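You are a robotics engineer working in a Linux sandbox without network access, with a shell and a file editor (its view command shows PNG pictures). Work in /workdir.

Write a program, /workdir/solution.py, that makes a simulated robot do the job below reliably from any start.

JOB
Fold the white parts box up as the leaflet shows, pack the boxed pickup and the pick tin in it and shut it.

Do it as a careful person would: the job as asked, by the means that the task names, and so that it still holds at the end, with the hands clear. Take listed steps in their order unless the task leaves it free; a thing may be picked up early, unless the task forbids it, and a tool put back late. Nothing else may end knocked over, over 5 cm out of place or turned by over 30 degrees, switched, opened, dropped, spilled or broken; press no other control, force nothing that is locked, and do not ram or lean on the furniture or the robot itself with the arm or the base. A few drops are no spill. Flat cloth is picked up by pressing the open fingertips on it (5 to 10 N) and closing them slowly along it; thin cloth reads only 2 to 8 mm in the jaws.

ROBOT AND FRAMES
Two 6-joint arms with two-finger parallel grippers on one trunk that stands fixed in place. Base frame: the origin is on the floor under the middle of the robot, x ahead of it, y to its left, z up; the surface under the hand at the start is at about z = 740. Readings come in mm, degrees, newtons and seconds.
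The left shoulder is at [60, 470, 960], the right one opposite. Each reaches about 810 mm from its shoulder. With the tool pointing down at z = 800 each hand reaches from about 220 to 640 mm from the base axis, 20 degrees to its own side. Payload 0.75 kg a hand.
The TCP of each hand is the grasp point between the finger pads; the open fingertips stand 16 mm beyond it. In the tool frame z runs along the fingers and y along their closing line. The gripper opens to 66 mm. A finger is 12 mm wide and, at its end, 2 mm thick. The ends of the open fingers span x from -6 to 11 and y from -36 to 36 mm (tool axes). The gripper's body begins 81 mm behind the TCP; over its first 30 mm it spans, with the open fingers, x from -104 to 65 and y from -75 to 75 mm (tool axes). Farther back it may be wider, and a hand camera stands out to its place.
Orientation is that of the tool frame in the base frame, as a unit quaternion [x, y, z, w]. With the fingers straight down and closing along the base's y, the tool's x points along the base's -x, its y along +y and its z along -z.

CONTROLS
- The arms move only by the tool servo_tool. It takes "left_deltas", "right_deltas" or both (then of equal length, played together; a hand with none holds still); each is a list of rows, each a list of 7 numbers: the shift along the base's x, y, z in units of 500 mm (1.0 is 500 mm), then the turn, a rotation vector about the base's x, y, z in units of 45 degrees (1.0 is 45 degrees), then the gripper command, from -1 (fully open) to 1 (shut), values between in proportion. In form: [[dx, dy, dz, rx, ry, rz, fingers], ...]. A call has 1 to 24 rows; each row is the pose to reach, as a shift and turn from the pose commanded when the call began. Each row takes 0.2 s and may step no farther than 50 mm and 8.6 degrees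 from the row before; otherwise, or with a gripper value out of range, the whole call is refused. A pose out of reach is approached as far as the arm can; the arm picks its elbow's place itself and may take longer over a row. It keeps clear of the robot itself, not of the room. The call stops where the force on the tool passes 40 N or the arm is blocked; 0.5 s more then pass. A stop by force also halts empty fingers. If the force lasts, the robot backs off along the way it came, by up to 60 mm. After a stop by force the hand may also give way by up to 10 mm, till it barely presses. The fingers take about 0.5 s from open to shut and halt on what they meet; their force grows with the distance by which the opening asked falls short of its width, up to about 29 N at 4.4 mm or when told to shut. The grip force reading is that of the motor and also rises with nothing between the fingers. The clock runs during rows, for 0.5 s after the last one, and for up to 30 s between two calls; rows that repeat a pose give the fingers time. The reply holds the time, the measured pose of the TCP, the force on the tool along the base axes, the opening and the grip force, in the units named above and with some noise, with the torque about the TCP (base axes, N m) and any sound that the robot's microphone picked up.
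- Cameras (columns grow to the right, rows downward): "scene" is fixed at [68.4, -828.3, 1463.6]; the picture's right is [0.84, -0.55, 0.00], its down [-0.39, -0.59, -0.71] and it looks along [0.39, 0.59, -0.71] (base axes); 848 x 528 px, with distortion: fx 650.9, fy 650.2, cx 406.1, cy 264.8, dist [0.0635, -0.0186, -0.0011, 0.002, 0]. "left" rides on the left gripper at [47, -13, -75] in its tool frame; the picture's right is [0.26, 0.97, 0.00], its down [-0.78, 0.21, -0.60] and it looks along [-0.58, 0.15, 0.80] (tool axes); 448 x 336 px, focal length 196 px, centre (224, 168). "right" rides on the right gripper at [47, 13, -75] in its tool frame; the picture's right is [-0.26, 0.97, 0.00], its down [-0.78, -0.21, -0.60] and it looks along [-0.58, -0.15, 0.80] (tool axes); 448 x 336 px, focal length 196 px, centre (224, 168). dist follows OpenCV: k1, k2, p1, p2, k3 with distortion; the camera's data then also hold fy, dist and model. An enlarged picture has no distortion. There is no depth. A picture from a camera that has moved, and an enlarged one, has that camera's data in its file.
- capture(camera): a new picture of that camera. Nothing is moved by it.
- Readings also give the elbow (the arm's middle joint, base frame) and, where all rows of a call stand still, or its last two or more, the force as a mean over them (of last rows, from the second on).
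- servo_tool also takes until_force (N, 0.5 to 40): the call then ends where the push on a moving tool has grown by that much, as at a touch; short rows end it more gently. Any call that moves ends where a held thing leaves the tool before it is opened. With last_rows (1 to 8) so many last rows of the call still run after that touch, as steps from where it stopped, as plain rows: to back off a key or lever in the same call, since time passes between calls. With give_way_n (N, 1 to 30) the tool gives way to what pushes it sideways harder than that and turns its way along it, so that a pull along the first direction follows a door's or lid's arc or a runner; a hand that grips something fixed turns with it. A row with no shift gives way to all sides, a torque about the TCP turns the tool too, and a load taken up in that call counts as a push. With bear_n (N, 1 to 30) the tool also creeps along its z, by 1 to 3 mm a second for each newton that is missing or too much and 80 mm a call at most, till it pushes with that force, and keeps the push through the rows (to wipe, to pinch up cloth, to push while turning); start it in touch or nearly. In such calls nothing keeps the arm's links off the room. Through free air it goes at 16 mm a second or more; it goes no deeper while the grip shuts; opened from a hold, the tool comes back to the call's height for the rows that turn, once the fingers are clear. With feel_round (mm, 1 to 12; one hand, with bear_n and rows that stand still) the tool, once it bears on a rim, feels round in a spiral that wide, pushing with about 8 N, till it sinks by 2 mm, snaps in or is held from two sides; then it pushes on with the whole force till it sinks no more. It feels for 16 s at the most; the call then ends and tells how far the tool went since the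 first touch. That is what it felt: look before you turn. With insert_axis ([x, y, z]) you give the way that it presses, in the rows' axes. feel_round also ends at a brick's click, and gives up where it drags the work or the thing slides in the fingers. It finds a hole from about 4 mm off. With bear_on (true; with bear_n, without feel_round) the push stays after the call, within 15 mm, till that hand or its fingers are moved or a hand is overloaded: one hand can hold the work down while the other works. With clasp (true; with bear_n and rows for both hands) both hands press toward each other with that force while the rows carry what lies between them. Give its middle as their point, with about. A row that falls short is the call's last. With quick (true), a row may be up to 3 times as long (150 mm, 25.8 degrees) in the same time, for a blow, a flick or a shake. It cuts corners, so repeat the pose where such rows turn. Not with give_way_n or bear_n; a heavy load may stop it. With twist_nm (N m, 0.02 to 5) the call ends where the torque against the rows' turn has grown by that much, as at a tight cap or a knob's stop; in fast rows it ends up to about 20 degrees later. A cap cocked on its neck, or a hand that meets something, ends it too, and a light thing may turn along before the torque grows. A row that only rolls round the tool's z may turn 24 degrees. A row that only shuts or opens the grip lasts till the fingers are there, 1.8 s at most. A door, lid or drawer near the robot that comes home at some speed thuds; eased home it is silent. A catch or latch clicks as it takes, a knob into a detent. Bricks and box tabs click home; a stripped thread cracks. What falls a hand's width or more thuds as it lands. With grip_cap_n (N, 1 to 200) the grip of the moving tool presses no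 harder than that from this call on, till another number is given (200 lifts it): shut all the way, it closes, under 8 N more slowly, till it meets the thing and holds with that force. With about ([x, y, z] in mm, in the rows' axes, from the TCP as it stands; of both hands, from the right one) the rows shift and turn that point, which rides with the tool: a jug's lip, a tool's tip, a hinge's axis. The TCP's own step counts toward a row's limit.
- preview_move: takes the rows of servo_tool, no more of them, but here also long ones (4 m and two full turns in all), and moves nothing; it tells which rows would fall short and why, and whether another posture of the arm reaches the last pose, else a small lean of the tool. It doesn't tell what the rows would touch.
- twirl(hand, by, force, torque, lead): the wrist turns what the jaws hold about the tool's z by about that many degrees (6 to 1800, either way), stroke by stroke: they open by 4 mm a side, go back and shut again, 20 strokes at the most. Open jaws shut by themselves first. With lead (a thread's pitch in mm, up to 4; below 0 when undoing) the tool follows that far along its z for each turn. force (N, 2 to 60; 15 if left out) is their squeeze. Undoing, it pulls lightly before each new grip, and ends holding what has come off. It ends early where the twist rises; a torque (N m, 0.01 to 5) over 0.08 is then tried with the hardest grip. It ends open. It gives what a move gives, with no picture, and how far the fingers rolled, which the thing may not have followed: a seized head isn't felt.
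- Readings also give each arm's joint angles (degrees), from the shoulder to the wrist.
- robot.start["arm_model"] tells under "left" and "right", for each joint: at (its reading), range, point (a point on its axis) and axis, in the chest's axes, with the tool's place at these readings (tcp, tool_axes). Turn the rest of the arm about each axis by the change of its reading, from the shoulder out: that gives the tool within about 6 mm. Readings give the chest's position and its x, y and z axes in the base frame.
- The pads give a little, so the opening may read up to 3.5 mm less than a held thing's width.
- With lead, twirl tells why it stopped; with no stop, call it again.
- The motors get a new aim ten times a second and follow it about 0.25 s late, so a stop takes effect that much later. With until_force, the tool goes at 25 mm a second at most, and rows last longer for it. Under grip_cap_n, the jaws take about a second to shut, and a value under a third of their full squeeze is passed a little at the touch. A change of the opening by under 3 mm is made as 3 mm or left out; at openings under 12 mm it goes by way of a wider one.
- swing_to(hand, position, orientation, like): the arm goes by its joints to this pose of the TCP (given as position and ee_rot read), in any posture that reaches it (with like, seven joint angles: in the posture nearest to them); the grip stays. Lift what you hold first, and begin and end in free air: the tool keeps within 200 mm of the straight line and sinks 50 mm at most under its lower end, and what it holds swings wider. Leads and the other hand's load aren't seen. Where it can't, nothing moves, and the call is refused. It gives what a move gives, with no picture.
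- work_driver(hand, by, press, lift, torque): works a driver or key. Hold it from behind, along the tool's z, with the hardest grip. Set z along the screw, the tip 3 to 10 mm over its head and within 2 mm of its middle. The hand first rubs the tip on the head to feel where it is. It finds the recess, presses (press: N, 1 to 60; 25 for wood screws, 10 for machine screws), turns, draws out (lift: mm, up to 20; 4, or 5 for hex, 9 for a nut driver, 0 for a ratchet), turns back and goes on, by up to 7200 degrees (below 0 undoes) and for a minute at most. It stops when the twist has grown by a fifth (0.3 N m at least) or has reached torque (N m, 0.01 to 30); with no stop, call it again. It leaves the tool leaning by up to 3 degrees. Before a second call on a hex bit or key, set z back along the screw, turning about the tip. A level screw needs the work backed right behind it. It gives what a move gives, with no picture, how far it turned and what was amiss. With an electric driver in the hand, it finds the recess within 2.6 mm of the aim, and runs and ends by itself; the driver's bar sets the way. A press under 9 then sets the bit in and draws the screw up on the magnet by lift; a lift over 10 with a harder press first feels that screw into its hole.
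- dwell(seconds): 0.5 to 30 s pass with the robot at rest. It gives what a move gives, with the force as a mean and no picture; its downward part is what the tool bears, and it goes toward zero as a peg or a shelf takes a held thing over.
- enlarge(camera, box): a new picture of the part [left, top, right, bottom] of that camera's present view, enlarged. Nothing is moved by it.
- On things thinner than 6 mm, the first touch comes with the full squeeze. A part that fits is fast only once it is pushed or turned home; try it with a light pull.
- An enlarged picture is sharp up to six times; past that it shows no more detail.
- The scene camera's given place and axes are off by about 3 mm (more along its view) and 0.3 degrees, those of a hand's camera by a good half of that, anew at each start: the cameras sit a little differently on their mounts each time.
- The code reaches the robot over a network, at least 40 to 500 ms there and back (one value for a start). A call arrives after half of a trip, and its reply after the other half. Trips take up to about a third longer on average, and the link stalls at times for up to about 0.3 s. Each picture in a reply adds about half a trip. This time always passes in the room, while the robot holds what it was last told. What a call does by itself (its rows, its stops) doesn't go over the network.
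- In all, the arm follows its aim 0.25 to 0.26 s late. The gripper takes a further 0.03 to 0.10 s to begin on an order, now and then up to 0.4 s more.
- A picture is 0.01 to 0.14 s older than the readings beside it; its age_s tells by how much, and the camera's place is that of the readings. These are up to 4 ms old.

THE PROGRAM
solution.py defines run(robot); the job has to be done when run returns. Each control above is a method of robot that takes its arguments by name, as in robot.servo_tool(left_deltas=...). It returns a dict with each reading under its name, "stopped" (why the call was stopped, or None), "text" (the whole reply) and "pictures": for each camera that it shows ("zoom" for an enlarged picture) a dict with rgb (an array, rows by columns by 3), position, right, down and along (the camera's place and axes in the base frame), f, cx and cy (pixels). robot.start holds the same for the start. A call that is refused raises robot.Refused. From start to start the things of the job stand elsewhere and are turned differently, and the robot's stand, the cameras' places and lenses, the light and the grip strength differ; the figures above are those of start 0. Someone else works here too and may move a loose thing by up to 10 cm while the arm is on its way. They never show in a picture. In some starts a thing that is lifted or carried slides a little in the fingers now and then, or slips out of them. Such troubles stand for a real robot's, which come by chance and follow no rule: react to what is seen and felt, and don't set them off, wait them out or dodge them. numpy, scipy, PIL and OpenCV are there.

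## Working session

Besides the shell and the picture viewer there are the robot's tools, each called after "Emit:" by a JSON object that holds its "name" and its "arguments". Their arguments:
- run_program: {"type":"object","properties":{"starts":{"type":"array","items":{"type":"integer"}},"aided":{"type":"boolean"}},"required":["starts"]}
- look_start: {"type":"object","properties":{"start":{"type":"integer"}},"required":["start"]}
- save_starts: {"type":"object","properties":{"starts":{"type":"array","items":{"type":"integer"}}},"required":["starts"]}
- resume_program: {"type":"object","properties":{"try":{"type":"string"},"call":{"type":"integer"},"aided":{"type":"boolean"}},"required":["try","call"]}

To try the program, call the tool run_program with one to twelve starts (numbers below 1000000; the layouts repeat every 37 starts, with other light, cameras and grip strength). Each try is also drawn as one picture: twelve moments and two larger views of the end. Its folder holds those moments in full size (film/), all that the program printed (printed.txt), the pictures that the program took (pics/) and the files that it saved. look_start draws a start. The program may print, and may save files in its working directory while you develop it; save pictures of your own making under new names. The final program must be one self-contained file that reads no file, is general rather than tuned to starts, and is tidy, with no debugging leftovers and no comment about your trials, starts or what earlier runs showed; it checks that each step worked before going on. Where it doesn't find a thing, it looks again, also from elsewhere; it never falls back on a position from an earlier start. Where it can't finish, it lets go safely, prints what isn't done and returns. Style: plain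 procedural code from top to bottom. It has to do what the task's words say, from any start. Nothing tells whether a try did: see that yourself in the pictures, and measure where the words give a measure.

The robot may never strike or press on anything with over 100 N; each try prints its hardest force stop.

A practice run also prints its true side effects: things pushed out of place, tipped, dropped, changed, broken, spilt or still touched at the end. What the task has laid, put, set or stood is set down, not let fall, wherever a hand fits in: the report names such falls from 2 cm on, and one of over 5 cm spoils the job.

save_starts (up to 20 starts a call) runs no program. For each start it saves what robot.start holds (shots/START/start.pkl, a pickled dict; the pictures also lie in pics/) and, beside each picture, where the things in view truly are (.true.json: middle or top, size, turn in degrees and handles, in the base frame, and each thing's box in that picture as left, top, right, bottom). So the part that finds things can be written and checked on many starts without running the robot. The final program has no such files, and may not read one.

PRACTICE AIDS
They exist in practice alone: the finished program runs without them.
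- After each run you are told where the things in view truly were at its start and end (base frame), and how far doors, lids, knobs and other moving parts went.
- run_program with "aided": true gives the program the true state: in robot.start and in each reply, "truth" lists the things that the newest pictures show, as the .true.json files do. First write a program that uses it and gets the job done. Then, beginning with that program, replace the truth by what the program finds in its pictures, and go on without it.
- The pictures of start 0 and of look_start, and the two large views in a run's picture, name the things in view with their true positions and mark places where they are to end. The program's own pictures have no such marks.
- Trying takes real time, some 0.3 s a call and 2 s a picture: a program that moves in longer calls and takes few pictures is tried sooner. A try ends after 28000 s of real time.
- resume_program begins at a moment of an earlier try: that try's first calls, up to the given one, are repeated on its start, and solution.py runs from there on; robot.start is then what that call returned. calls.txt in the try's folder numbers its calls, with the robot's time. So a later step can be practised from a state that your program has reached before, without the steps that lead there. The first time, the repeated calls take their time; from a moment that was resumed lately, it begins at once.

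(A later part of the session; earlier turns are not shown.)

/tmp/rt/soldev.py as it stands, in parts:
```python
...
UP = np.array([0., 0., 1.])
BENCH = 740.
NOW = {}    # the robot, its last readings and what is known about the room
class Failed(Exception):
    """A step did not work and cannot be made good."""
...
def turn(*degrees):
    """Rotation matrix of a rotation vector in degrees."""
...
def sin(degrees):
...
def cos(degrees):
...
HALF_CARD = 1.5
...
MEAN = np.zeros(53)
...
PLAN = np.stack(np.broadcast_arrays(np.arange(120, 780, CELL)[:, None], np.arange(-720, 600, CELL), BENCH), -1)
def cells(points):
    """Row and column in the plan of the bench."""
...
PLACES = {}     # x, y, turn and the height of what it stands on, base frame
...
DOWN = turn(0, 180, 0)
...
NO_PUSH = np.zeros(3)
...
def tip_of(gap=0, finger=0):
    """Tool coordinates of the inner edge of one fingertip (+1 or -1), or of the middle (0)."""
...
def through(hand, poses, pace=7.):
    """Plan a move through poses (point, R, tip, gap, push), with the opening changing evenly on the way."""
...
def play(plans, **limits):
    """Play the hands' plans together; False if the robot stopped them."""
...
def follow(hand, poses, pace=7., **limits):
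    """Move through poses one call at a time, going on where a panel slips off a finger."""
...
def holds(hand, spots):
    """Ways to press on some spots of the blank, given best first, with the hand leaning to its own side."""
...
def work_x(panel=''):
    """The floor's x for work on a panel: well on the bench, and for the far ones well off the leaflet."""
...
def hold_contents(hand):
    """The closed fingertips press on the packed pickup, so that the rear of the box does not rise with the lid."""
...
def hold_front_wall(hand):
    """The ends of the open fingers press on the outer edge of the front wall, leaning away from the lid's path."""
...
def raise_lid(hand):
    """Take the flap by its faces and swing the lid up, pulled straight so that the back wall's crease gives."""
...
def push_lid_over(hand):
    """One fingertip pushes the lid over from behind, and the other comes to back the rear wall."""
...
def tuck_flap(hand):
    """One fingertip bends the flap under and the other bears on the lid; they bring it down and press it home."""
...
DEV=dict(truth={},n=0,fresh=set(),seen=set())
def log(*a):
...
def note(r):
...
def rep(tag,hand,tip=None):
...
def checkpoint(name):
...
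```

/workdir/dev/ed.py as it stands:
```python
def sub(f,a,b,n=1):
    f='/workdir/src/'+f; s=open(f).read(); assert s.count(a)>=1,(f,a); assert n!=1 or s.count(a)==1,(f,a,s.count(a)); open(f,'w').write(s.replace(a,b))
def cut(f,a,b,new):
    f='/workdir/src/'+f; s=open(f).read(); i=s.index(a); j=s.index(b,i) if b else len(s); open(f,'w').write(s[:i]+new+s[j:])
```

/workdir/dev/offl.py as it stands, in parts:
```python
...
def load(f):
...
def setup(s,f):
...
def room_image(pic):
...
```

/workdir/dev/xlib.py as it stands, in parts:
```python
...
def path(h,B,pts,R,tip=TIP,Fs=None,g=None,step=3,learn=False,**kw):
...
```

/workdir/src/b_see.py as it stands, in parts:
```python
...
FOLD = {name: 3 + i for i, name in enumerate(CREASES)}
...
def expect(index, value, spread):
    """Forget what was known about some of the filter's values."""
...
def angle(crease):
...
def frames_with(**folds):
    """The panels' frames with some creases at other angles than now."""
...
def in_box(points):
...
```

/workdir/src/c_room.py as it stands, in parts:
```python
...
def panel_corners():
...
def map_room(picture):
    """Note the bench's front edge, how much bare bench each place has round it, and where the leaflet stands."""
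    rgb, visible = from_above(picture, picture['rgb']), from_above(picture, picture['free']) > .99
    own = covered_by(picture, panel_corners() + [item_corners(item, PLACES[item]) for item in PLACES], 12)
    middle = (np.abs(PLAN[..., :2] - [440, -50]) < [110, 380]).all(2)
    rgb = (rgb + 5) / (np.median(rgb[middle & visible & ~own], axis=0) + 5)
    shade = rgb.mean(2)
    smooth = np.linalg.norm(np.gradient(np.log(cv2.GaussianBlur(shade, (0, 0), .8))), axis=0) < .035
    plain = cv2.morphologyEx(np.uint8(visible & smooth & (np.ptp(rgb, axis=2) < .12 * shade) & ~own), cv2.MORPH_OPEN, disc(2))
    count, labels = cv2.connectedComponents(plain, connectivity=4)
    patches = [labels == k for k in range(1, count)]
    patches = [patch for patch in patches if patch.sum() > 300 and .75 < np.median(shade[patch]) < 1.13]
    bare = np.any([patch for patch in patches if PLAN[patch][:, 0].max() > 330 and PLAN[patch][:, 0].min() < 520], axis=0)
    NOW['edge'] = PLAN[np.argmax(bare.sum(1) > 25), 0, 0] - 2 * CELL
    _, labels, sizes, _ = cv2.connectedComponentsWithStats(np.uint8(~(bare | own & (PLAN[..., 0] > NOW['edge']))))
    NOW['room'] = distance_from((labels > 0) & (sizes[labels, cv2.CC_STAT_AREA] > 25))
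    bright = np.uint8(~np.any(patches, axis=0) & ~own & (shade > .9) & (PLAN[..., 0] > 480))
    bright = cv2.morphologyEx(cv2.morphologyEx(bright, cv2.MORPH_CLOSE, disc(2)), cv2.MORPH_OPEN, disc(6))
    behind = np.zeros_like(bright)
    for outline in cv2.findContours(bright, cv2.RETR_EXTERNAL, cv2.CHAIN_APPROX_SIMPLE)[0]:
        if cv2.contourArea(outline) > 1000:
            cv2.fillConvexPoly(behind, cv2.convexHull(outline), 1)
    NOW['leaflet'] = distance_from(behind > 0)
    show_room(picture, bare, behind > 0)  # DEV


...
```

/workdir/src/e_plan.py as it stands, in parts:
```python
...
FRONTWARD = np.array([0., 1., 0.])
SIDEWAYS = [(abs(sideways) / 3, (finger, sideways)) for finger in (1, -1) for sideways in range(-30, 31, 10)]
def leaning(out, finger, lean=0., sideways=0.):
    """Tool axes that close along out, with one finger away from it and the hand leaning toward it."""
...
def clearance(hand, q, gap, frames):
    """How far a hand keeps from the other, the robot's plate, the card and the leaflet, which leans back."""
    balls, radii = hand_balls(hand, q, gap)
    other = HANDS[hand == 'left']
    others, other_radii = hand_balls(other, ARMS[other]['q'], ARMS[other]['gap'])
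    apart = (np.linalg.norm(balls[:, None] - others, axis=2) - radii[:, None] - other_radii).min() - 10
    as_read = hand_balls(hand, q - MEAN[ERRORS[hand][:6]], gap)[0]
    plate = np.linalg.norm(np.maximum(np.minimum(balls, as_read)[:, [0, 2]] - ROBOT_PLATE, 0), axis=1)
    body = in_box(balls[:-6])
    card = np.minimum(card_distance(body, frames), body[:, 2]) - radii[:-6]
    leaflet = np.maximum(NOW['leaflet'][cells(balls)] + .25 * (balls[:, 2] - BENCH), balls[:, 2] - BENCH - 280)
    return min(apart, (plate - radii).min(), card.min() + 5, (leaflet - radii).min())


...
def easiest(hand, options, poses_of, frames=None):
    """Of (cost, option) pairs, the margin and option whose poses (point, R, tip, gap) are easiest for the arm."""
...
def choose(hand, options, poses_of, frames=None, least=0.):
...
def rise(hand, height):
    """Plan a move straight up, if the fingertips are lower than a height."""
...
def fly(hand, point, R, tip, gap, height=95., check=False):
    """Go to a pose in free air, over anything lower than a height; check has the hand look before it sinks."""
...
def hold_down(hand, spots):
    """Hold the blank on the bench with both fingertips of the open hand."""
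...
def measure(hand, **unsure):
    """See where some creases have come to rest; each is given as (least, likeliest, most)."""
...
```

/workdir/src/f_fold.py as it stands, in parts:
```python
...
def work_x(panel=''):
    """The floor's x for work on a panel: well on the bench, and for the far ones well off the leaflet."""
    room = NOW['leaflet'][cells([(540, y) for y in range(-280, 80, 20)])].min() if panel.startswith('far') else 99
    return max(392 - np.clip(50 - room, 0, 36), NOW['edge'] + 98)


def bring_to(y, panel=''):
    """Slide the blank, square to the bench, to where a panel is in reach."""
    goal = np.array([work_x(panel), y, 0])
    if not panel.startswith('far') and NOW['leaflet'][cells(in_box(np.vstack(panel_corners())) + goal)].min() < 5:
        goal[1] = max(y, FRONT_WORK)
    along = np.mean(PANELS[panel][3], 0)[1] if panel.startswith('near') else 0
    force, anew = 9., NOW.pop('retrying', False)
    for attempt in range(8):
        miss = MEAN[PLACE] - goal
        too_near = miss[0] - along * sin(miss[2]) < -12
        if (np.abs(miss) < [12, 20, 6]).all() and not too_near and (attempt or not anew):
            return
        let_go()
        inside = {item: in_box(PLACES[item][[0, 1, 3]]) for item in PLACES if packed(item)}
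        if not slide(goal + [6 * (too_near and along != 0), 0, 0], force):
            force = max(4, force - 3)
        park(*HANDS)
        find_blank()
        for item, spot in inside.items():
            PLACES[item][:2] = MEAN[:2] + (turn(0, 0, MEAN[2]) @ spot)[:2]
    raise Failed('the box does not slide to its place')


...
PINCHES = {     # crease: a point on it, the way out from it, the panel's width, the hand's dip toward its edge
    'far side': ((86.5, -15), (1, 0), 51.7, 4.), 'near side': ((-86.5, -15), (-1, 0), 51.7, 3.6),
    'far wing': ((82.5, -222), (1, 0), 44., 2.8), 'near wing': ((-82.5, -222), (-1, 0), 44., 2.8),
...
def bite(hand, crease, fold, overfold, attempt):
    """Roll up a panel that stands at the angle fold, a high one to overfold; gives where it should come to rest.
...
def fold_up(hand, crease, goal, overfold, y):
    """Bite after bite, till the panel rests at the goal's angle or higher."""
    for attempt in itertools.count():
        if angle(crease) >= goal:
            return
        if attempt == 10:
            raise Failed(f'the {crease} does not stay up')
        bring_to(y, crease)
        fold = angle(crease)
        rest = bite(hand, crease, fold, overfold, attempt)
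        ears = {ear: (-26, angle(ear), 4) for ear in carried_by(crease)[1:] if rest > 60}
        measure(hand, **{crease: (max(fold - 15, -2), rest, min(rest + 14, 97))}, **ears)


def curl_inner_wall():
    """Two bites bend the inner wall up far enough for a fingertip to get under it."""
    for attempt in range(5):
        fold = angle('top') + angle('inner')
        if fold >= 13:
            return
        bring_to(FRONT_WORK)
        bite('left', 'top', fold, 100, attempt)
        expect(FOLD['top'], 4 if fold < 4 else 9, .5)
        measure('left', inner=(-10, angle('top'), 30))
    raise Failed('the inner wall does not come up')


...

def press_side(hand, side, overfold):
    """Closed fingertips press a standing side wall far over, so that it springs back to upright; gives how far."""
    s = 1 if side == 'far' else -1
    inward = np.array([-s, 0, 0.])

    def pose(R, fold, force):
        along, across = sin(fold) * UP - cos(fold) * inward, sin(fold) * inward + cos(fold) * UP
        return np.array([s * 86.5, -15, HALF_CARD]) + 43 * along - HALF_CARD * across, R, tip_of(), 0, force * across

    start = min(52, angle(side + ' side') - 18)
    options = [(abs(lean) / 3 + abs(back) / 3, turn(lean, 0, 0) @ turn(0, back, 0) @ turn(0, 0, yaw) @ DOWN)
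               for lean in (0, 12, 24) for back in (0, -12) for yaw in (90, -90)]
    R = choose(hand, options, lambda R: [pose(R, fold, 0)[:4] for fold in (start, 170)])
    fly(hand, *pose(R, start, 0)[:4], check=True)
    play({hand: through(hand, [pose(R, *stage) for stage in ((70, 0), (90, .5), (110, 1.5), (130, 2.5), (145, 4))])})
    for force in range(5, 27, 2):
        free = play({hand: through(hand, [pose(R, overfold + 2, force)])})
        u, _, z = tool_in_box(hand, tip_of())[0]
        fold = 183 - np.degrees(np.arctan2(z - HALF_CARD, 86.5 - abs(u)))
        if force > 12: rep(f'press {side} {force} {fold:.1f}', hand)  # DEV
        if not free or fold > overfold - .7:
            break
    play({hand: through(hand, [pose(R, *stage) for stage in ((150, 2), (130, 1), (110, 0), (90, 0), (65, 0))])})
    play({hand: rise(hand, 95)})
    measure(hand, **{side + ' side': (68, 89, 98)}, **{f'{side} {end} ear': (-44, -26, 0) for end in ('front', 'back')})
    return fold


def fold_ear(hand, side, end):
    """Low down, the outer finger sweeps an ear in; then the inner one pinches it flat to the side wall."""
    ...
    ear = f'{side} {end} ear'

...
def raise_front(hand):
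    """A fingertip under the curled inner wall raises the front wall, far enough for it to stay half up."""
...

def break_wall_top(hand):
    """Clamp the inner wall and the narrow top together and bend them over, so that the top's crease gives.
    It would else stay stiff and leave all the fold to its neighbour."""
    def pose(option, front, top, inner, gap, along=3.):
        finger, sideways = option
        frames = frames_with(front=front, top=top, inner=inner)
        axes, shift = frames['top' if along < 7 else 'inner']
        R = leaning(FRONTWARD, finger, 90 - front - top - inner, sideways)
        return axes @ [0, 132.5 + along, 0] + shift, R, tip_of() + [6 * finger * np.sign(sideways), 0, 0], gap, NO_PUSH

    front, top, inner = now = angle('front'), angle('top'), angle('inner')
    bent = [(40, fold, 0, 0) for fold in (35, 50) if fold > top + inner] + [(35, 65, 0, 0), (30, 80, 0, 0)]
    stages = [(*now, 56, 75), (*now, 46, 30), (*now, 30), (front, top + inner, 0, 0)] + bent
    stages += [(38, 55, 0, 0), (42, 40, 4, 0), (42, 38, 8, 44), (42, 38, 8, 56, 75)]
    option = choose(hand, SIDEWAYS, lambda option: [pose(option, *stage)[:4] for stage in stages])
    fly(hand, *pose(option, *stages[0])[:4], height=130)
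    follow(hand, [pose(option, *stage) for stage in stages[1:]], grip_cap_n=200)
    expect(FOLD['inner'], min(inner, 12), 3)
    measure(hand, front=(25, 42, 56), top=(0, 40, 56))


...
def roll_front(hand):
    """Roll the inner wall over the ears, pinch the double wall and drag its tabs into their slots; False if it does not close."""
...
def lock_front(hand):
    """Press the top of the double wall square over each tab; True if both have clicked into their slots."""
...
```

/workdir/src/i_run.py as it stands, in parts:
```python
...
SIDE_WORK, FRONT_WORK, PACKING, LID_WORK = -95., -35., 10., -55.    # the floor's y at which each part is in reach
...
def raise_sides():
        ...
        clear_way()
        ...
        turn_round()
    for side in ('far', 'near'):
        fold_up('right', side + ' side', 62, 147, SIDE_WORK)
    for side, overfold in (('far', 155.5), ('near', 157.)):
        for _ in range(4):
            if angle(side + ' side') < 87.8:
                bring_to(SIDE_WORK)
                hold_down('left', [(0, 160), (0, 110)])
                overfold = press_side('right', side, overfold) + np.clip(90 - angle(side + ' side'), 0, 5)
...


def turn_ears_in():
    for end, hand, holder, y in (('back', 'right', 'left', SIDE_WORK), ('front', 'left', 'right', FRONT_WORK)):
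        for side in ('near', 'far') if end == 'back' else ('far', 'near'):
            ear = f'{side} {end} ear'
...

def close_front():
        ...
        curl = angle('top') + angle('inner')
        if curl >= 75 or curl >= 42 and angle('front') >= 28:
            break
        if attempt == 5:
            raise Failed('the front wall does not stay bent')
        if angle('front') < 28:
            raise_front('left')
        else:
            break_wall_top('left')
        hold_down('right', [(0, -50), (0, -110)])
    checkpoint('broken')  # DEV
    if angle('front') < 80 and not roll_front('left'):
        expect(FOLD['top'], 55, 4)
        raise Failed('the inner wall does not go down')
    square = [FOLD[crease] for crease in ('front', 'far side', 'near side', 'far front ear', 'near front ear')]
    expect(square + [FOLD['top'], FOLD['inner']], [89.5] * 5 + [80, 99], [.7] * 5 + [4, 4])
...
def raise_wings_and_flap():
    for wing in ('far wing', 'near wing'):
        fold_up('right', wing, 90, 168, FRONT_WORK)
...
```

```bash
cd /workdir; cat > /tmp/t3.py <<'E'
exec(open('/workdir/dev/offl.py').read())
import re
for s in range(37):
    fs=[]
    for d in sorted(glob.glob('/workdir/runs/*_start*'),reverse=True):
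        if int(d.split('start')[-1])%37==s and glob.glob(d+'/pics/*_scene.png'): fs.append(d)
    done=False
    for d in fs[:3]:
        ps=[p for p in sorted(glob.glob(d+'/pics/*_scene.png')) if not os.path.basename(p).startswith('000')]
        if not ps: continue
        try:
            pic=setup(int(d.split('start')[-1]),ps[0])
        except AssertionError: continue
        L=S.NOW['leaflet']; m=(L<0)&(S.PLAN[...,1]>-280)&(S.PLAN[...,1]<80)
        P=S.PLAN[L<0]
        room=L[S.cells([(540,y) for y in range(-280,80,20)])].min()
        print(s,d.split('/')[-1],'edge',S.NOW['edge'],'foot',S.PLAN[m][:,0].min() if m.any() else None,'nearest',P[P[:,0].argmin()][:2] if len(P) else None,'room %.0f'%room,'far x %.0f'%S.work_x('far'),'box',S.MEAN[:3].round())
        break
E
timeout 550 python3 /tmp/t3.py
```

```text
0 068_start148 edge 204.0 foot 606.0 nearest [ 600. -381.] room 65 far x 392 box [ 439. -265.   -1.]
1 077_start38 edge 207.0 foot 552.0 nearest [ 546. -369.] room 12 far x 356 box [280. -72.  12.]
2 068_start150 edge 210.0 foot 627.0 nearest [627. -24.] room 87 far x 392 box [ 477. -161.   -9.]
3 070_start151 edge 303.0 foot 681.0 nearest [ 678. -363.] room 140 far x 401 box [ 467. -125.   -3.]
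4 077_start41 edge 204.0 foot 597.0 nearest [597. -84.] room 57 far x 392 box [324. -99.  -8.]
5 068_start153 edge 207.0 foot 645.0 nearest [ 645. -294.] room 105 far x 392 box [450. -95. -17.]
6 065_start117 edge 219.0 foot 633.0 nearest [633.   3.] room 93 far x 392 box [ 393. -161.   32.]
7 068_start155 edge 213.0 foot 651.0 nearest [ 651. -150.] room 111 far x 392 box [456.  24.  12.]
8 070_start156 edge 162.0 foot 576.0 nearest [ 558. -423.] room 36 far x 378 box [ 429. -267.  -11.]
9 070_start157 edge 252.0 foot 654.0 nearest [ 651. -423.] room 114 far x 392 box [ 405. -222.    9.]
10 070_start158 edge 258.0 foot 603.0 nearest [603.  45.] room 64 far x 392 box [ 407. -145.   30.]
11 065_start122 edge 261.0 foot 642.0 nearest [642.  24.] room 102 far x 392 box [ 432. -109.   17.]
12 065_start123 edge 255.0 foot 621.0 nearest [ 621. -321.] room 81 far x 392 box [426. -81.   4.]
13 070_start161 edge 255.0 foot 696.0 nearest [ 693. -378.] room 156 far x 392 box [ 446. -102.    2.]
14 065_start125 edge 210.0 foot 639.0 nearest [636.  81.] room 99 far x 392 box [363. -46.  31.]
15 065_start126 edge 207.0 foot 546.0 nearest [504. 216.] room 9 far x 356 box [342. -59. -16.]
16 068_start164 edge 192.0 foot 531.0 nearest [ 498. -396.] room -12 far x 356 box [ 355. -214.  -13.]
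17 068_start165 edge 264.0 foot 579.0 nearest [573. 108.] room 42 far x 384 box [419. -82. -28.]
18 067_start55 edge 213.0 foot 621.0 nearest [ 621. -177.] room 81 far x 392 box [375. -16.  25.]
19 068_start167 edge 255.0 foot 627.0 nearest [627.   6.] room 87 far x 392 box [466. -69.  -6.]
20 075_start20 edge 207.0 foot 642.0 nearest [ 642. -369.] room 102 far x 392 box [ 416. -108.  -21.]
21 077_start58 edge 261.0 foot 663.0 nearest [ 657. -363.] room 122 far x 392 box [482. -56.   9.]
22 075_start22 edge 312.0 foot 732.0 nearest [732.  24.] room 192 far x 410 box [ 476. -188.   -1.]
23 077_start60 edge 258.0 foot 663.0 nearest [663. -18.] room 123 far x 392 box [ 400. -102.   -1.]
24 075_start24 edge 186.0 foot 540.0 nearest [ 540. -363.] room -3 far x 356 box [ 324. -202.   -2.]
25 075_start25 edge 210.0 foot 603.0 nearest [ 603. -195.] room 63 far x 392 box [ 433. -178.    1.]
26 075_start26 edge 258.0 foot 699.0 nearest [ 693. -486.] room 159 far x 392 box [ 458. -174.   27.]
27 077_start64 edge 213.0 foot 603.0 nearest [603. -75.] room 63 far x 392 box [ 387. -205.    8.]
28 075_start28 edge 261.0 foot 633.0 nearest [ 621. -366.] room 92 far x 392 box [382. -98.   1.]
29 075_start29 edge 213.0 foot 579.0 nearest [ 579. -291.] room 39 far x 381 box [380. -73. -16.]
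30 077_start67 edge 207.0 foot 636.0 nearest [ 636. -297.] room 96 far x 392 box [372. -46. 160.]
31 077_start68 edge 201.0 foot 555.0 nearest [ 555. -228.] room 15 far x 357 box [396. -65. -13.]
32 077_start32 edge 204.0 foot 546.0 nearest [ 546. -198.] room 6 far x 356 box [379. -82.   5.]
33 077_start33 edge 207.0 foot 624.0 nearest [624.  39.] room 84 far x 392 box [ 427. -145.   17.]
34 077_start34 edge 174.0 foot 483.0 nearest [ 483. -171.] room -60 far x 356 box [ 273. -196.   31.]
35 077_start35 edge 210.0 foot 585.0 nearest [585. -12.] room 45 far x 387 box [ 345. -120.    4.]
36 077_start36 edge 261.0 foot 582.0 nearest [582.  51.] room 42 far x 384 box [374. -99.   5.]
```

```bash
cd /workdir; cat > /tmp/t4.py <<'E'
exec(open('/workdir/dev/offl.py').read())
ps=sorted(glob.glob('/workdir/runs/077_start34/pics/*_scene.png')); print([os.path.basename(p) for p in ps])
pic=setup(34,ps[1]); a=room_image(pic); print(S.MEAN[:3],S.PLACES)
b=pic['rgb']; 
pic2=setup(34,'/workdir/runs/077_start34/pics/053_scene.png'); c=room_image(pic2); print(S.MEAN[:3])
H=max(a.shape[0],b.shape[0])
im=np.zeros((528+a.shape[0],1696,3),np.uint8); im[:528,:848]=b; im[:528,848:]=pic2['rgb']; im[528:,:a.shape[1]]=a; im[528:,848:848+c.shape[1]]=c
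Image.fromarray(im).save('/tmp/m0.png')
E
python3 /tmp/t4.py; cat shots/34/pics/000_scene.true.json | python3 -c "
import json,sys
d=json.load(sys.stdin)
for t in (d if isinstance(d,list) else d['things']):
    if 'box ' not in t['name']: print({k:v for k,v in t.items()})
"
```

```text
['000_scene.png', '004_scene.png', '007_scene.png', '051_scene.png', '053_scene.png', '054_scene.png', '059_scene.png', '127_scene.png', '128_scene.png', '147_scene.png', '148_scene.png', '162_scene.png', '163_scene.png']
[ 272.8 -196.4   31.3] {'tin': array([369.6,  71.3,  -2. , 740. ])}
[ 272.9 -196.5   31.3]
{'name': 'white parts box', 'centre': [274.0, -198.0, 741.0], 'size': [173.0, 163.0, 3.0], 'yaw': -149.0, 'tilt': 0, 'foot_top_z': [740.0, 743.0], 'box': [298, 266, 430, 390]}
{'name': 'boxed pickup', 'centre': [546.0, 23.0, 750.0], 'size': [95.0, 45.0, 21.0], 'yaw': -62.0, 'tilt': 0, 'foot_top_z': [740.0, 761.0]}
{'name': 'leaflet', 'centre': [597.0, -274.0, 873.0], 'size': [420.0, 193.0, 265.0], 'yaw': -78.0, 'tilt': 0, 'foot_top_z': [740.0, 1005.0], 'box': [443, 109, 743, 450]}
{'name': 'wiring chart', 'centre': [636.0, 550.0, 873.0], 'size': [420.0, 193.0, 265.0], 'yaw': -90.0, 'tilt': 0, 'foot_top_z': [740.0, 1005.0], 'box': [370, -8, 497, 94]}
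{'name': 'red jack plug', 'centre': [323.0, 377.0, 747.0], 'size': [14.0, 14.0, 74.0], 'yaw': -90.0, 'tilt': 90, 'foot_top_z': [739.0, 755.0], 'box': [301, 96, 334, 106]}
```

View /tmp/m0.png

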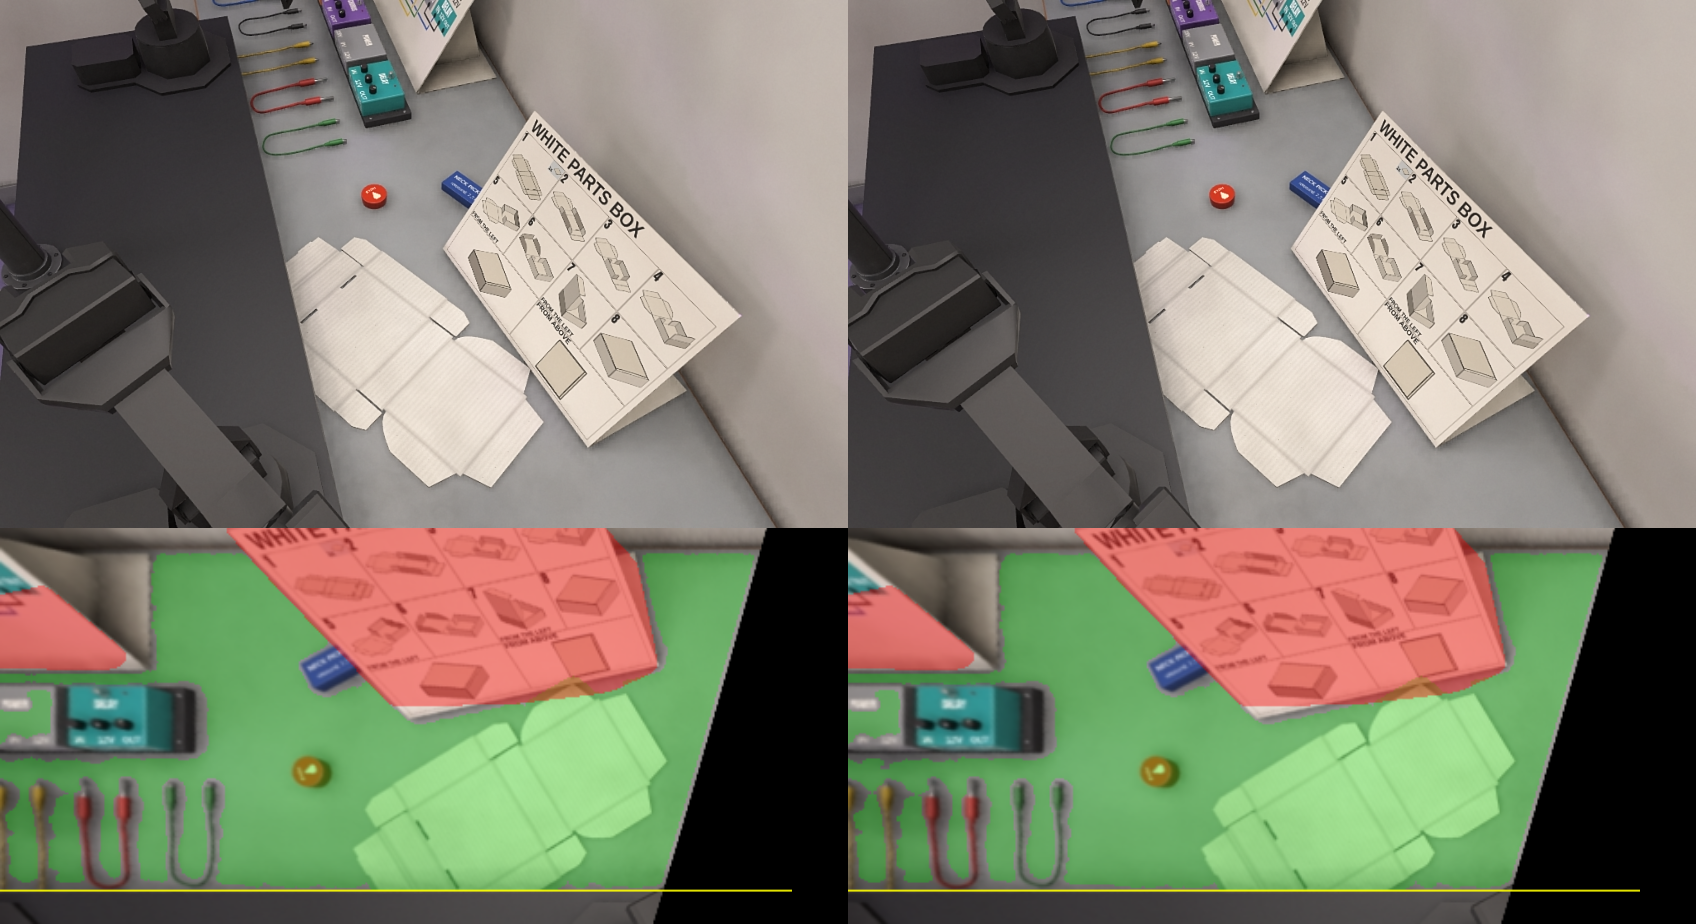

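```bash
cd /workdir; cp -r src bak/src_1250; cat > /tmp/e1.py <<'E'
exec(open('/workdir/dev/ed.py').read())
sub('c_room.py',"(shade > .9) & (PLAN[..., 0] > 480))","(shade > .9) & (PLAN[..., 0] > 440))")
sub('e_plan.py',"+ .25 * (balls[:, 2] - BENCH)","+ .4 * (balls[:, 2] - BENCH)")
sub('f_fold.py','''    """The floor's x for work on a panel: well on the bench, and for the far ones well off the leaflet."""
    room = NOW['leaflet'][cells([(540, y) for y in range(-280, 80, 20)])].min() if panel.startswith('far') else 99
    return max(392 - np.clip(50 - room, 0, 36), NOW['edge'] + 98)
''','''    """The floor's x for work on a panel: well on the bench, and as far off a near leaflet as that panel allows."""
    foot = PLAN[(NOW['leaflet'] < 0) & (np.abs(PLAN[..., 1] + 100) < 180), 0].min(initial=999)
    by_foot = {'far': (308, 356, 356, 392), 'near': (380, 392, 392, 392)}.get(panel.split(' ')[0], (348, 392, 392, 392))
    return max(np.interp(foot, (465, 530, 554, 590), by_foot), NOW['edge'] + 98)
''')
sub('f_fold.py','''    goal = np.array([work_x(panel), y, 0])
    if not panel.startswith('far') and NOW['leaflet'][cells(in_box(np.vstack(panel_corners())) + goal)].min() < 5:
        goal[1] = max(y, FRONT_WORK)
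''','''    goal, corners = np.array([work_x(panel), y, 0]), in_box(np.vstack(panel_corners()))
    for aside, points in ((FRONT_WORK, corners), (PACKING, corners[corners[:, 2] > 20])):
        if not panel.startswith('far') and NOW['leaflet'][cells(points + goal)].min(initial=99) < 5:
            goal[1] = max(y, aside)
''')
sub('f_fold.py','''    for attempt in range(5):
        fold = angle('top') + angle('inner')
        if fold >= 13:
            return
        bring_to(FRONT_WORK)
        bite('left', 'top', fold, 100, attempt)
        expect(FOLD['top'], 4 if fold < 4 else 9, .5)
        measure('left', inner=(-10, angle('top'), 30))
    raise Failed('the inner wall does not come up')
''','''    for attempt in itertools.count():
        fold = angle('top') + angle('inner')
        if fold >= 13:
            return
        if attempt == 5:
            raise Failed('the inner wall does not come up')
        bring_to(FRONT_WORK)
        bite('left', 'top', fold, 100, attempt)
        expect(FOLD['top'], 4 if fold < 4 else 9, .5)
        measure('left', inner=(-10, angle('top'), 56))
''')
sub('f_fold.py','''def press_side(hand, side, overfold):
    """Closed fingertips press a standing side wall far over, so that it springs back to upright; gives how far."""
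    s = 1 if side == 'far' else -1
    inward = np.array([-s, 0, 0.])

    def pose(R, fold, force):
        along, across = sin(fold) * UP - cos(fold) * inward, sin(fold) * inward + cos(fold) * UP
        return np.array([s * 86.5, -15, HALF_CARD]) + 43 * along - HALF_CARD * across, R, tip_of(), 0, force * across

''','''def on_side_wall(side, v, R, fold, force=0.):
    """Closed fingertips on a side wall's outer face, near its edge."""
    inward = np.array([-1. if side == 'far' else 1., 0, 0])
    along, across = sin(fold) * UP - cos(fold) * inward, sin(fold) * inward + cos(fold) * UP
    return [0, v, HALF_CARD] - 86.5 * inward + 43 * along - HALF_CARD * across, R, tip_of(), 0, force * across


def press_side(hand, side, overfold):
    """Press a standing side wall far over, so that it springs back to upright; gives how far."""
    def pose(R, fold, force):
        return on_side_wall(side, -15, R, fold, force)

''')
sub('f_fold.py','''def fold_ear(hand, side, end):''','''def square_sides(hand):
    """Nudge the side walls upright; ears that lean out with them would jam the inner wall."""
    options = [(lean / 3, turn(-lean, 0, 0) @ turn(0, 0, yaw) @ DOWN) for lean in (0, 12, 24) for yaw in (90, -90)]
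    for side in ('far', 'near'):
        margin, R = easiest(hand, options, lambda R: [on_side_wall(side, 45, R, fold)[:4] for fold in (64, 90)])
        log(f'  square {side} margin {margin:.0f}')  # DEV
        if margin > 0:
            fly(hand, *on_side_wall(side, 45, R, 64)[:4])
            rep('  before', hand)  # DEV
            play({hand: through(hand, [on_side_wall(side, 45, R, *stage) for stage in ((78, 0), (88, 1), (89, 1.5))], 4)})
            note(NOW['robot'].capture(camera='scene')); rep('  pushed', hand)  # DEV
            play({hand: through(hand, [on_side_wall(side, 45, R, fold) for fold in (78, 64)], 4)})
            note(NOW['robot'].capture(camera='scene')); rep('  after', hand)  # DEV
    play({hand: rise(hand, 95)})


def fold_ear(hand, side, end):''')
sub('f_fold.py','''def break_wall_top(hand):
    """Clamp the inner wall and the narrow top together and bend them over, so that the top's crease gives.
    It would else stay stiff and leave all the fold to its neighbour."""
    def pose(option, front, top, inner, gap, along=3.):
        finger, sideways = option
        frames = frames_with(front=front, top=top, inner=inner)
        axes, shift = frames['top' if along < 7 else 'inner']
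        R = leaning(FRONTWARD, finger, 90 - front - top - inner, sideways)
        return axes @ [0, 132.5 + along, 0] + shift, R, tip_of() + [6 * finger * np.sign(sideways), 0, 0], gap, NO_PUSH

    front, top, inner = now = angle('front'), angle('top'), angle('inner')
    bent = [(40, fold, 0, 0) for fold in (35, 50) if fold > top + inner] + [(35, 65, 0, 0), (30, 80, 0, 0)]
    stages = [(*now, 56, 75), (*now, 46, 30), (*now, 30), (front, top + inner, 0, 0)] + bent
    stages += [(38, 55, 0, 0), (42, 40, 4, 0), (42, 38, 8, 44), (42, 38, 8, 56, 75)]
    option = choose(hand, SIDEWAYS, lambda option: [pose(option, *stage)[:4] for stage in stages])
    fly(hand, *pose(option, *stages[0])[:4], height=130)
    follow(hand, [pose(option, *stage) for stage in stages[1:]], grip_cap_n=200)
    expect(FOLD['inner'], min(inner, 12), 3)
''','''def clamp_inner_wall(hand, stages):
    """Take the inner wall between the jaws through some stages: three folds, the opening, and how far up the tips are."""
    def pose(option, front, top, inner, gap, along=3.):
        finger, sideways = option
        axes, shift = frames_with(front=front, top=top, inner=inner)['top' if along < 7 else 'inner']
        R = leaning(FRONTWARD, finger, min(50, 90 - front - top - inner), sideways)
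        return axes @ [0, 132.5 + along, 0] + shift, R, tip_of() + [6 * finger * np.sign(sideways), 0, 0], gap, NO_PUSH

    option = choose(hand, SIDEWAYS, lambda option: [pose(option, *stage)[:4] for stage in stages])
    fly(hand, *pose(option, *stages[0])[:4], height=130)
    follow(hand, [pose(option, *stage) for stage in stages[1:]], grip_cap_n=200)


def lift_front(hand):
    """Raise the front wall by an inner wall that is too steep for a fingertip to lift."""
    front, top, inner = now = angle('front'), angle('top'), angle('inner')
    stages = [(*now, 30, 80), (*now, 24, 40), (*now, 0, 40)]
    stages += [(fold, top, inner - fold / 4, 0, 40) for fold in (20, 40, 60, 74, 86, 65, 44) if fold > front]
    clamp_inner_wall(hand, stages + [(44, top, inner - 11, 44, 40), (44, top, inner - 11, 56, 80)])
    measure(hand, front=(front, 44, 60), inner=(0, inner - 5, inner + 10))


def break_wall_top(hand):
    """Clamp the inner wall and the narrow top together and bend them over, so that the top's crease gives.
    It would else stay stiff and leave all the fold to its neighbour."""
    front, top, inner = now = angle('front'), angle('top'), angle('inner')
    bent = [(40, fold, 0, 0) for fold in (35, 50) if fold > top + inner] + [(35, 65, 0, 0), (30, 80, 0, 0)]
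    stages = [(*now, 56, 75), (*now, 46, 30), (*now, 30), (front, top + inner, 0, 0)] + bent
    clamp_inner_wall(hand, stages + [(38, 55, 0, 0), (42, 40, 4, 0), (42, 38, 8, 44), (42, 38, 8, 56, 75)])
    expect(FOLD['inner'], min(inner, 12), 3)
''')
sub('i_run.py','''    for side in ('far', 'near'):
        fold_up('right', side + ' side', 62, 147, SIDE_WORK)
    for side, overfold in (('far', 155.5), ('near', 157.)):
        for _ in range(4):
            if angle(side + ' side') < 87.8:
                bring_to(SIDE_WORK)
''','''    for side in ('near', 'far'):
        fold_up('right', side + ' side', 62, 147, SIDE_WORK)
    for side, overfold in (('far', 155.5), ('near', 157.)):
        for _ in range(4):
            if angle(side + ' side') < 87.8:
                bring_to(SIDE_WORK, 'far side' if side == 'far' else '')
''')
sub('i_run.py',"for side in ('near', 'far') if end == 'back' else ('far', 'near'):","for side in ('far', 'near'):")
sub('i_run.py',"for wing in ('far wing', 'near wing'):","for wing in ('near wing', 'far wing'):")
sub('i_run.py','''        if curl >= 75 or curl >= 42 and angle('front') >= 28:
            break
        if attempt == 5:
            raise Failed('the front wall does not stay bent')
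        if angle('front') < 28:
            raise_front('left')
        else:
            break_wall_top('left')
        hold_down('right', [(0, -50), (0, -110)])
    checkpoint('broken')  # DEV
    if angle('front') < 80 and not roll_front('left'):
        expect(FOLD['top'], 55, 4)
        raise Failed('the inner wall does not go down')
''','''        if curl >= 75 or curl >= 42 and angle('top') >= 22 and angle('front') >= 28:
            break
        if attempt == 5:
            raise Failed('the front wall does not stay bent')
        if angle('front') >= 28:
            break_wall_top('left')
        elif curl > 34:
            lift_front('left')
        else:
            raise_front('left')
        hold_down('right', [(0, -50), (0, -110)])
    checkpoint('broken')  # DEV
    if angle('front') < 80:
        square_sides('left')
        if not roll_front('left'):
            expect(FOLD['top'], 55, 4)
            raise Failed('the inner wall does not go down')
''')
E
python3 /tmp/e1.py; grep -n "def frames_with" -A6 src/*.py; grep -n "def look" -A42 src/b_see.py; grep -h "look.* T=" runs/07[06]_*/log.txt | grep " F=" | head -20
```

```text
src/b_see.py:27:def frames_with(**folds):
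src/b_see.py-28-    """The panels' frames with some creases at other angles than now."""
src/b_see.py-29-    return panel_frames([folds.get(crease, angle(crease)) for crease in CREASES])
src/b_see.py-30-
src/b_see.py-31-
src/b_see.py-32-def box_pose(x=MEAN):
src/b_see.py-33-    return np.array([x[0], x[1], BENCH]), turn(0, 0, x[2])
273:def look(pictures, moved=1., unsure=None):
274-    """Correct the filter by some pictures; False if the blank fits none of them.
275-    The blank may have moved by some mm, and unsure gives the least and most that some creases may be at."""
276-    unsure = unsure or {}
277-    keep_look(pictures, moved, unsure)  # DEV
278-    drift = np.r_[moved, moved, moved / 3, [.4] * 14, ([.03] * 6 + [0] * 6) * 2, [0] * 12]
279-    COVARIANCE[:] += np.diag(np.square(drift))
280-    fits = False
281-    for picture in pictures:
282-        fits |= update(picture, sure_panels(unsure), min(moved, 3) if fits else moved)
283-    if fits and unsure:
284-        for crease in sorted(unsure, key=CREASES.index):
285-            below = [other for other in carried_by(crease)[1:] if other in unsure]
286-            own = [name for name in carried_by(crease) if 'side' not in crease or name not in below]
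287-            if below and 'side' not in crease:
288-                pair = {FOLD[name]: np.arange(unsure[name][0], unsure[name][1] + 1, 4.) for name in (crease, below[0])}
289-                MEAN[:] = scan(pictures, own, pair, 4)[0]
290-            x = scan(pictures, own, {FOLD[crease]: np.arange(unsure[crease][0], unsure[crease][1] + 1, 2.)}, 3)[0]
291-            expect(FOLD[crease], x[FOLD[crease]], 5)
292-        for picture in pictures:
293-            update(picture, list(PANELS), 0)
294-    done_look(fits, unsure)  # DEV
295-    return fits
296-
297-
  look99 s231/257 l82/105 s359/392 l103/129 F=40~1(40) T=14~2(1) I=10~2(25) Ebn=95~0(83) box=[389.8 -54.6  -1.9] off=[-7.2 -3.6 -0.9] BAD
  look100 s277/310 l24/32 s328/362 l60/85 F=38~1(40) T=38~3(28) I=10~3(18) Ebn=95~0(83) box=[389.7 -54.7  -1.7] off=[-7.3 -3.7 -0.7] BAD
  look88 s220/269 l77/95 s303/353 l80/96 F=37~1(39) T=13~2(3) I=10~3(19) box=[401.1 -39.3  -1.6] off=[3.1 4.7 0.4] BAD
  look89 s261/271 l32/34 s345/354 l79/89 F=37~1(39) T=37~3(30) I=10~2(15) box=[401.6 -39.5  -1.5] off=[3.6 4.5 0.5] BAD
  look104 s266/306 l108/127 s285/334 l137/157 F=45~1(41) T=14~2(3) I=-1~3(21) Ebn=95~1(90) box=[389.5 -36.4  -1.5] off=[3.5 5.6 0.5] BAD
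  look105 s266/305 l30/45 s283/335 l73/99 F=46~1(41) T=36~3(27) I=-1~3(16) Ebn=95~1(90) box=[389.3 -35.9  -1.3] off=[3.3 5.1 0.7] BAD
  look106 s270/306 l30/37 s289/336 l63/89 F=47~1(41) T=38~3(31) I=-2~3(15) Ebn=95~1(90) box=[388.7 -35.5  -0.9] off=[2.7 5.5 0.1] BAD
  look107 s264/305 l91/135 s283/335 l135/186 F=47~1(41) T=38~2(32) I=-2~3(15) Ebn=95~1(90) box=[388.8 -35.5  -0.9] off=[2.8 5.5 0.1] BAD
  look108 s262/306 l95/134 s282/334 l135/183 F=43~1(41) T=45~2(33) I=-2~3(15) Ebn=95~1(90) box=[389.  -35.7  -0.9] off=[3.  5.3 0.1] BAD
  look79 s193/251 l49/77 s268/333 l50/78 F=43~1(41) T=15~2(5) I=4~3(18) box=[380.2 -51.3  -5.4] off=[ 8.2  2.7 -0.4] BAD
  look80 s244/252 l36/45 s307/318 l82/100 F=41~1(41) T=35~3(28) I=6~3(14) box=[381.  -51.4  -5.3] off=[ 9.   2.6 -0.3] BAD
  look81 s249/251 l84/94 s329/335 l123/141 F=40~1(42) T=44~3(36) I=6~2(14) box=[380.9 -51.1  -5.3] off=[ 8.9  2.9 -0.3] BAD
  look84 s193/317 l48/100 s198/326 l58/117 F=43~2(39) T=14~2(2) I=1~4(22) Sn=85~0(92) Efn=98~1(94) box=[375.2 -48.9  -5. ] off=[ 3.2  6.1 -0. ] BAD
  look85 s188/312 l18/52 s197/322 l56/107 F=41~1(39) T=40~3(30) I=1~3(16) Sn=85~0(92) Efn=98~1(94) box=[375.  -48.6  -4.7] off=[3.  5.4 0.3] BAD
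  look86 s186/310 l17/50 s193/321 l58/106 F=41~1(39) T=45~3(34) I=2~3(16) Sn=85~0(92) Efn=98~1(94) box=[375.4 -48.7  -4.8] off=[2.4 5.3 0.2] BAD
  look78 s234/240 l122/128 s317/326 l124/139 F=38~1(41) T=14~2(4) I=12~3(19) box=[392.3 -37.1  -1. ] off=[-2.7  0.9 -0. ] BAD
  look79 s234/242 l37/45 s316/328 l84/99 F=38~1(41) T=31~3(23) I=12~2(18) box=[392.2 -37.4  -0.9] off=[-2.8  0.6  0.1] BAD
  look108 s204/265 l142/180 s281/350 l172/201 F=44~1(41) T=14~2(3) I=1~3(20) box=[392.  -32.5  -1.7] off=[-5.  -3.5 -0.7] BAD
  look109 s247/262 l31/41 s307/324 l64/96 F=44~2(42) T=37~3(32) I=3~3(15) box=[391.8 -32.6  -1.5] off=[-4.2 -3.6 -0.5] BAD
  look110 s244/261 l27/43 s324/345 l61/86 F=39~1(42) T=50~3(36) I=4~2(15) box=[392.  -32.9  -1.5] off=[-5.  -3.9 -0.5] BAD
```

```bash
cd /workdir; cat > /tmp/e2.py <<'E'
exec(open('/workdir/dev/ed.py').read())
sub('f_fold.py',"expect(FOLD['inner'], min(inner, 12), 3)","expect(FOLD['inner'], min(inner, max(12, .6 * inner)), 3)")
sub('i_run.py','''        if curl >= 75 or curl >= 42 and angle('top') >= 22 and angle('front') >= 28:
''','''        if angle('front') >= 28 and (curl >= 75 or curl >= 42 and angle('top') >= 22):
''')
E
python3 /tmp/e2.py; cat > /tmp/t2.py <<'E'
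exec(open('/workdir/dev/offl.py').read())
pic=setup(34,'/workdir/runs/077_start34/pics/053_scene.png')
print([S.work_x(p) for p in ('far side','','near side')])
class Got(Exception): pass
E0=S.easiest
def ch(hand,options,poses_of,frames=None,least=0.):
    raise Got(E0(hand,options,poses_of,frames)[0])
S.choose=ch; S.easiest=ch
def state(**k):
    S.MEAN[3:17]=0
    for a,b in k.items(): S.MEAN[S.FOLD[a.replace('_',' ')]]=b
ears=lambda f,n:dict(far_side=88,near_side=88,far_front_ear=f,far_back_ear=f,near_front_ear=n,near_back_ear=n)
box=dict(ears(90,90),front=90,top=90,inner=90); wings=dict(box,far_wing=92,near_wing=92); flap=dict(wings,flap=54)
def sq(side):
    options = [(lean / 3, S.turn(-lean, 0, 0) @ S.turn(0, 0, yaw) @ S.DOWN) for lean in (0, 12, 24) for yaw in (90, -90)]
    ch('left', options, lambda R: [S.on_side_wall(side, 45, R, fold)[:4] for fold in (64, 90)])
def hc():
    S.PLACES['pickup']=np.array([S.MEAN[0]+36,S.MEAN[1]-8,90,743.]); S.hold_contents('left')
def hd(hand,spots): ch(hand,S.holds(hand,spots),lambda option: [(*option, S.tip_of(), 66)])
ops={'far bite0':('far',-95,dict(near_side=80),lambda:S.bite('right','far side',0,147,0)),
'far bite40':('far',-95,dict(near_side=80,far_side=40),lambda:S.bite('right','far side',40,147,0)),
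'near bite0':('near',-35,{},lambda:S.bite('right','near side',0,147,0)),
'near bite40':('near',-35,dict(near_side=40),lambda:S.bite('right','near side',40,147,0)),
'far press':('far',-95,dict(near_side=72,far_side=72),lambda:S.press_side('right','far',155)),
'hold 160':('far',-95,dict(near_side=72,far_side=72),lambda:hd('left',[(0,160),(0,110)])),
'near press':('',-35,dict(near_side=72,far_side=88),lambda:S.press_side('right','near',155)),
'fb ear':('far',-95,ears(-26,-26),lambda:S.fold_ear('right','far','back')),
'hold l60':('far',-95,ears(-26,-26),lambda:hd('left',[(0,60),(0,110)])),
'ff ear':('far',-35,ears(-26,-26),lambda:S.fold_ear('left','far','front')),
'hold r60':('far',-35,ears(90,90),lambda:hd('right',[(0,-60),(0,-110)])),
'nb ear':('near',10,ears(90,-26),lambda:S.fold_ear('right','near','back')),
'nf ear':('near',10,ears(90,-26),lambda:S.fold_ear('left','near','front')),
'hold r60':('near',10,ears(90,90),lambda:hd('right',[(0,-60),(0,-110)])),
'top bite':('',-35,ears(90,90),lambda:S.bite('left','top',0,100,0)),
'raise':('',-35,dict(ears(90,90),top=9,inner=10),lambda:S.raise_front('left')),
'lift36':('',-35,dict(ears(90,90),top=9,inner=27),lambda:S.lift_front('left')),
'lift55':('',-35,dict(ears(90,90),top=9,inner=46),lambda:S.lift_front('left')),
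'break':('',-35,dict(ears(90,90),front=42,top=14,inner=10),lambda:S.break_wall_top('left')),
'break2':('',-35,dict(ears(90,90),front=42,top=9,inner=42),lambda:S.break_wall_top('left')),
'sq far':('',-35,dict(ears(90,90),front=42,top=38,inner=10),lambda:sq('far')),
'sq near':('',-35,dict(ears(90,90),front=42,top=38,inner=10),lambda:sq('near')),
'roll':('',-35,dict(ears(90,90),front=42,top=38,inner=10),lambda:S.roll_front('left')),
'lock':('',-35,box,lambda:S.lock_front('left')),
'near wing':('near',10,box,lambda:S.bite('right','near wing',0,168,0)),
'near wing50':('near',10,dict(box,near_wing=50),lambda:S.bite('right','near wing',50,168,0)),
'far wing':('far',-35,dict(box,near_wing=92),lambda:S.bite('right','far wing',0,168,0)),
'far wing50':('far',-35,dict(box,near_wing=92,far_wing=50),lambda:S.bite('right','far wing',50,168,0)),
'flap':('',-35,wings,lambda:S.bite('right','flap',0,100,0)),
'flap40':('',-35,dict(wings,flap=40),lambda:S.bite('right','flap',40,100,0)),
'hold c':('',-35,flap,hc),
'raise lid':('',-35,flap,lambda:S.raise_lid('right')),
'hold fw':('',-35,dict(flap,back=32),lambda:S.hold_front_wall('left')),
'push lid':('',-35,dict(flap,back=32),lambda:S.push_lid_over('right')),
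'tuck':('',-35,dict(flap,back=90,lid=56),lambda:S.tuck_flap('left')),
}
for name,(cl,y,st,f) in ops.items():
    out=''
    for dy in (-18,0,18):
        row=[]
        for dx in (-12,0,12):
            state(**st); S.MEAN[:3]=S.work_x(cl)+dx,y+dy,0
            try: f()
            except Got as g: row.append(int(g.args[0]))
        out+=f' y{y+dy}:'+','.join(map(str,row))
    print(name.ljust(12),cl.ljust(5),out)
E
python3 /tmp/t2.py
```

```text
[np.float64(308.0), np.float64(348.0), np.float64(380.0)]
far bite0    far    y-113:9,-5,-15 y-95:6,-6,-18 y-77:7,-5,-16
far bite40   far    y-113:18,6,-7 y-95:15,6,-9 y-77:15,6,-5
near bite0   near   y-53:3,14,25 y-35:3,14,21 y-17:3,14,15
near bite40  near   y-53:12,16,3 y-35:13,16,8 y-17:10,17,13
far press    far    y-113:25,25,25 y-95:23,25,25 y-77:24,25,25
hold 160     far    y-113:25,25,25 y-95:25,25,25 y-77:25,25,25
near press          y-53:9,16,18 y-35:9,16,18 y-17:9,16,18
fb ear       far    y-113:20,21,20 y-95:24,21,17 y-77:25,22,14
hold l60     far    y-113:25,25,25 y-95:25,25,25 y-77:25,25,25
ff ear       far    y-53:25,25,25 y-35:25,25,25 y-17:24,25,25
hold r60     near   y-8:25,25,25 y10:25,25,24 y28:25,25,25
nb ear       near   y-8:6,15,16 y10:6,17,18 y28:6,18,20
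nf ear       near   y-8:6,17,18 y10:6,15,16 y28:5,13,14
top bite            y-53:12,12,11 y-35:15,12,18 y-17:21,19,21
raise               y-53:23,25,25 y-35:23,25,25 y-17:23,25,25
lift36              y-53:17,10,13 y-35:25,22,17 y-17:25,25,25
lift55              y-53:-46,-39,-36 y-35:4,-1,-31 y-17:9,9,9
break               y-53:20,21,21 y-35:25,25,21 y-17:25,25,25
break2              y-53:25,25,25 y-35:25,25,25 y-17:25,25,25
sq far              y-53:25,25,23 y-35:25,25,25 y-17:25,25,23
sq near             y-53:17,22,25 y-35:17,22,25 y-17:17,22,25
roll                y-53:21,23,24 y-35:25,23,25 y-17:21,23,25
lock                y-53:25,25,25 y-35:25,25,25 y-17:25,25,25
near wing    near   y-8:12,21,22 y10:12,23,24 y28:12,23,25
near wing50  near   y-8:21,22,15 y10:23,19,13 y28:25,16,10
far wing     far    y-53:19,19,18 y-35:22,22,18 y-17:24,24,12
far wing50   far    y-53:5,5,5 y-35:2,5,5 y-17:5,5,5
flap                y-53:25,25,25 y-35:25,25,21 y-17:25,25,22
flap40              y-53:25,25,21 y-35:25,25,22 y-17:25,22,23
hold c              y-53:25,25,25 y-35:24,24,25 y-17:22,23,23
raise lid           y-53:17,16,19 y-35:17,18,18 y-17:16,17,18
hold fw             y-53:18,21,22 y-35:17,19,22 y-17:19,19,21
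push lid            y-53:25,25,24 y-35:24,24,22 y-17:24,22,20
tuck                y-53:10,10,10 y-35:10,10,10 y-17:10,10,10
```

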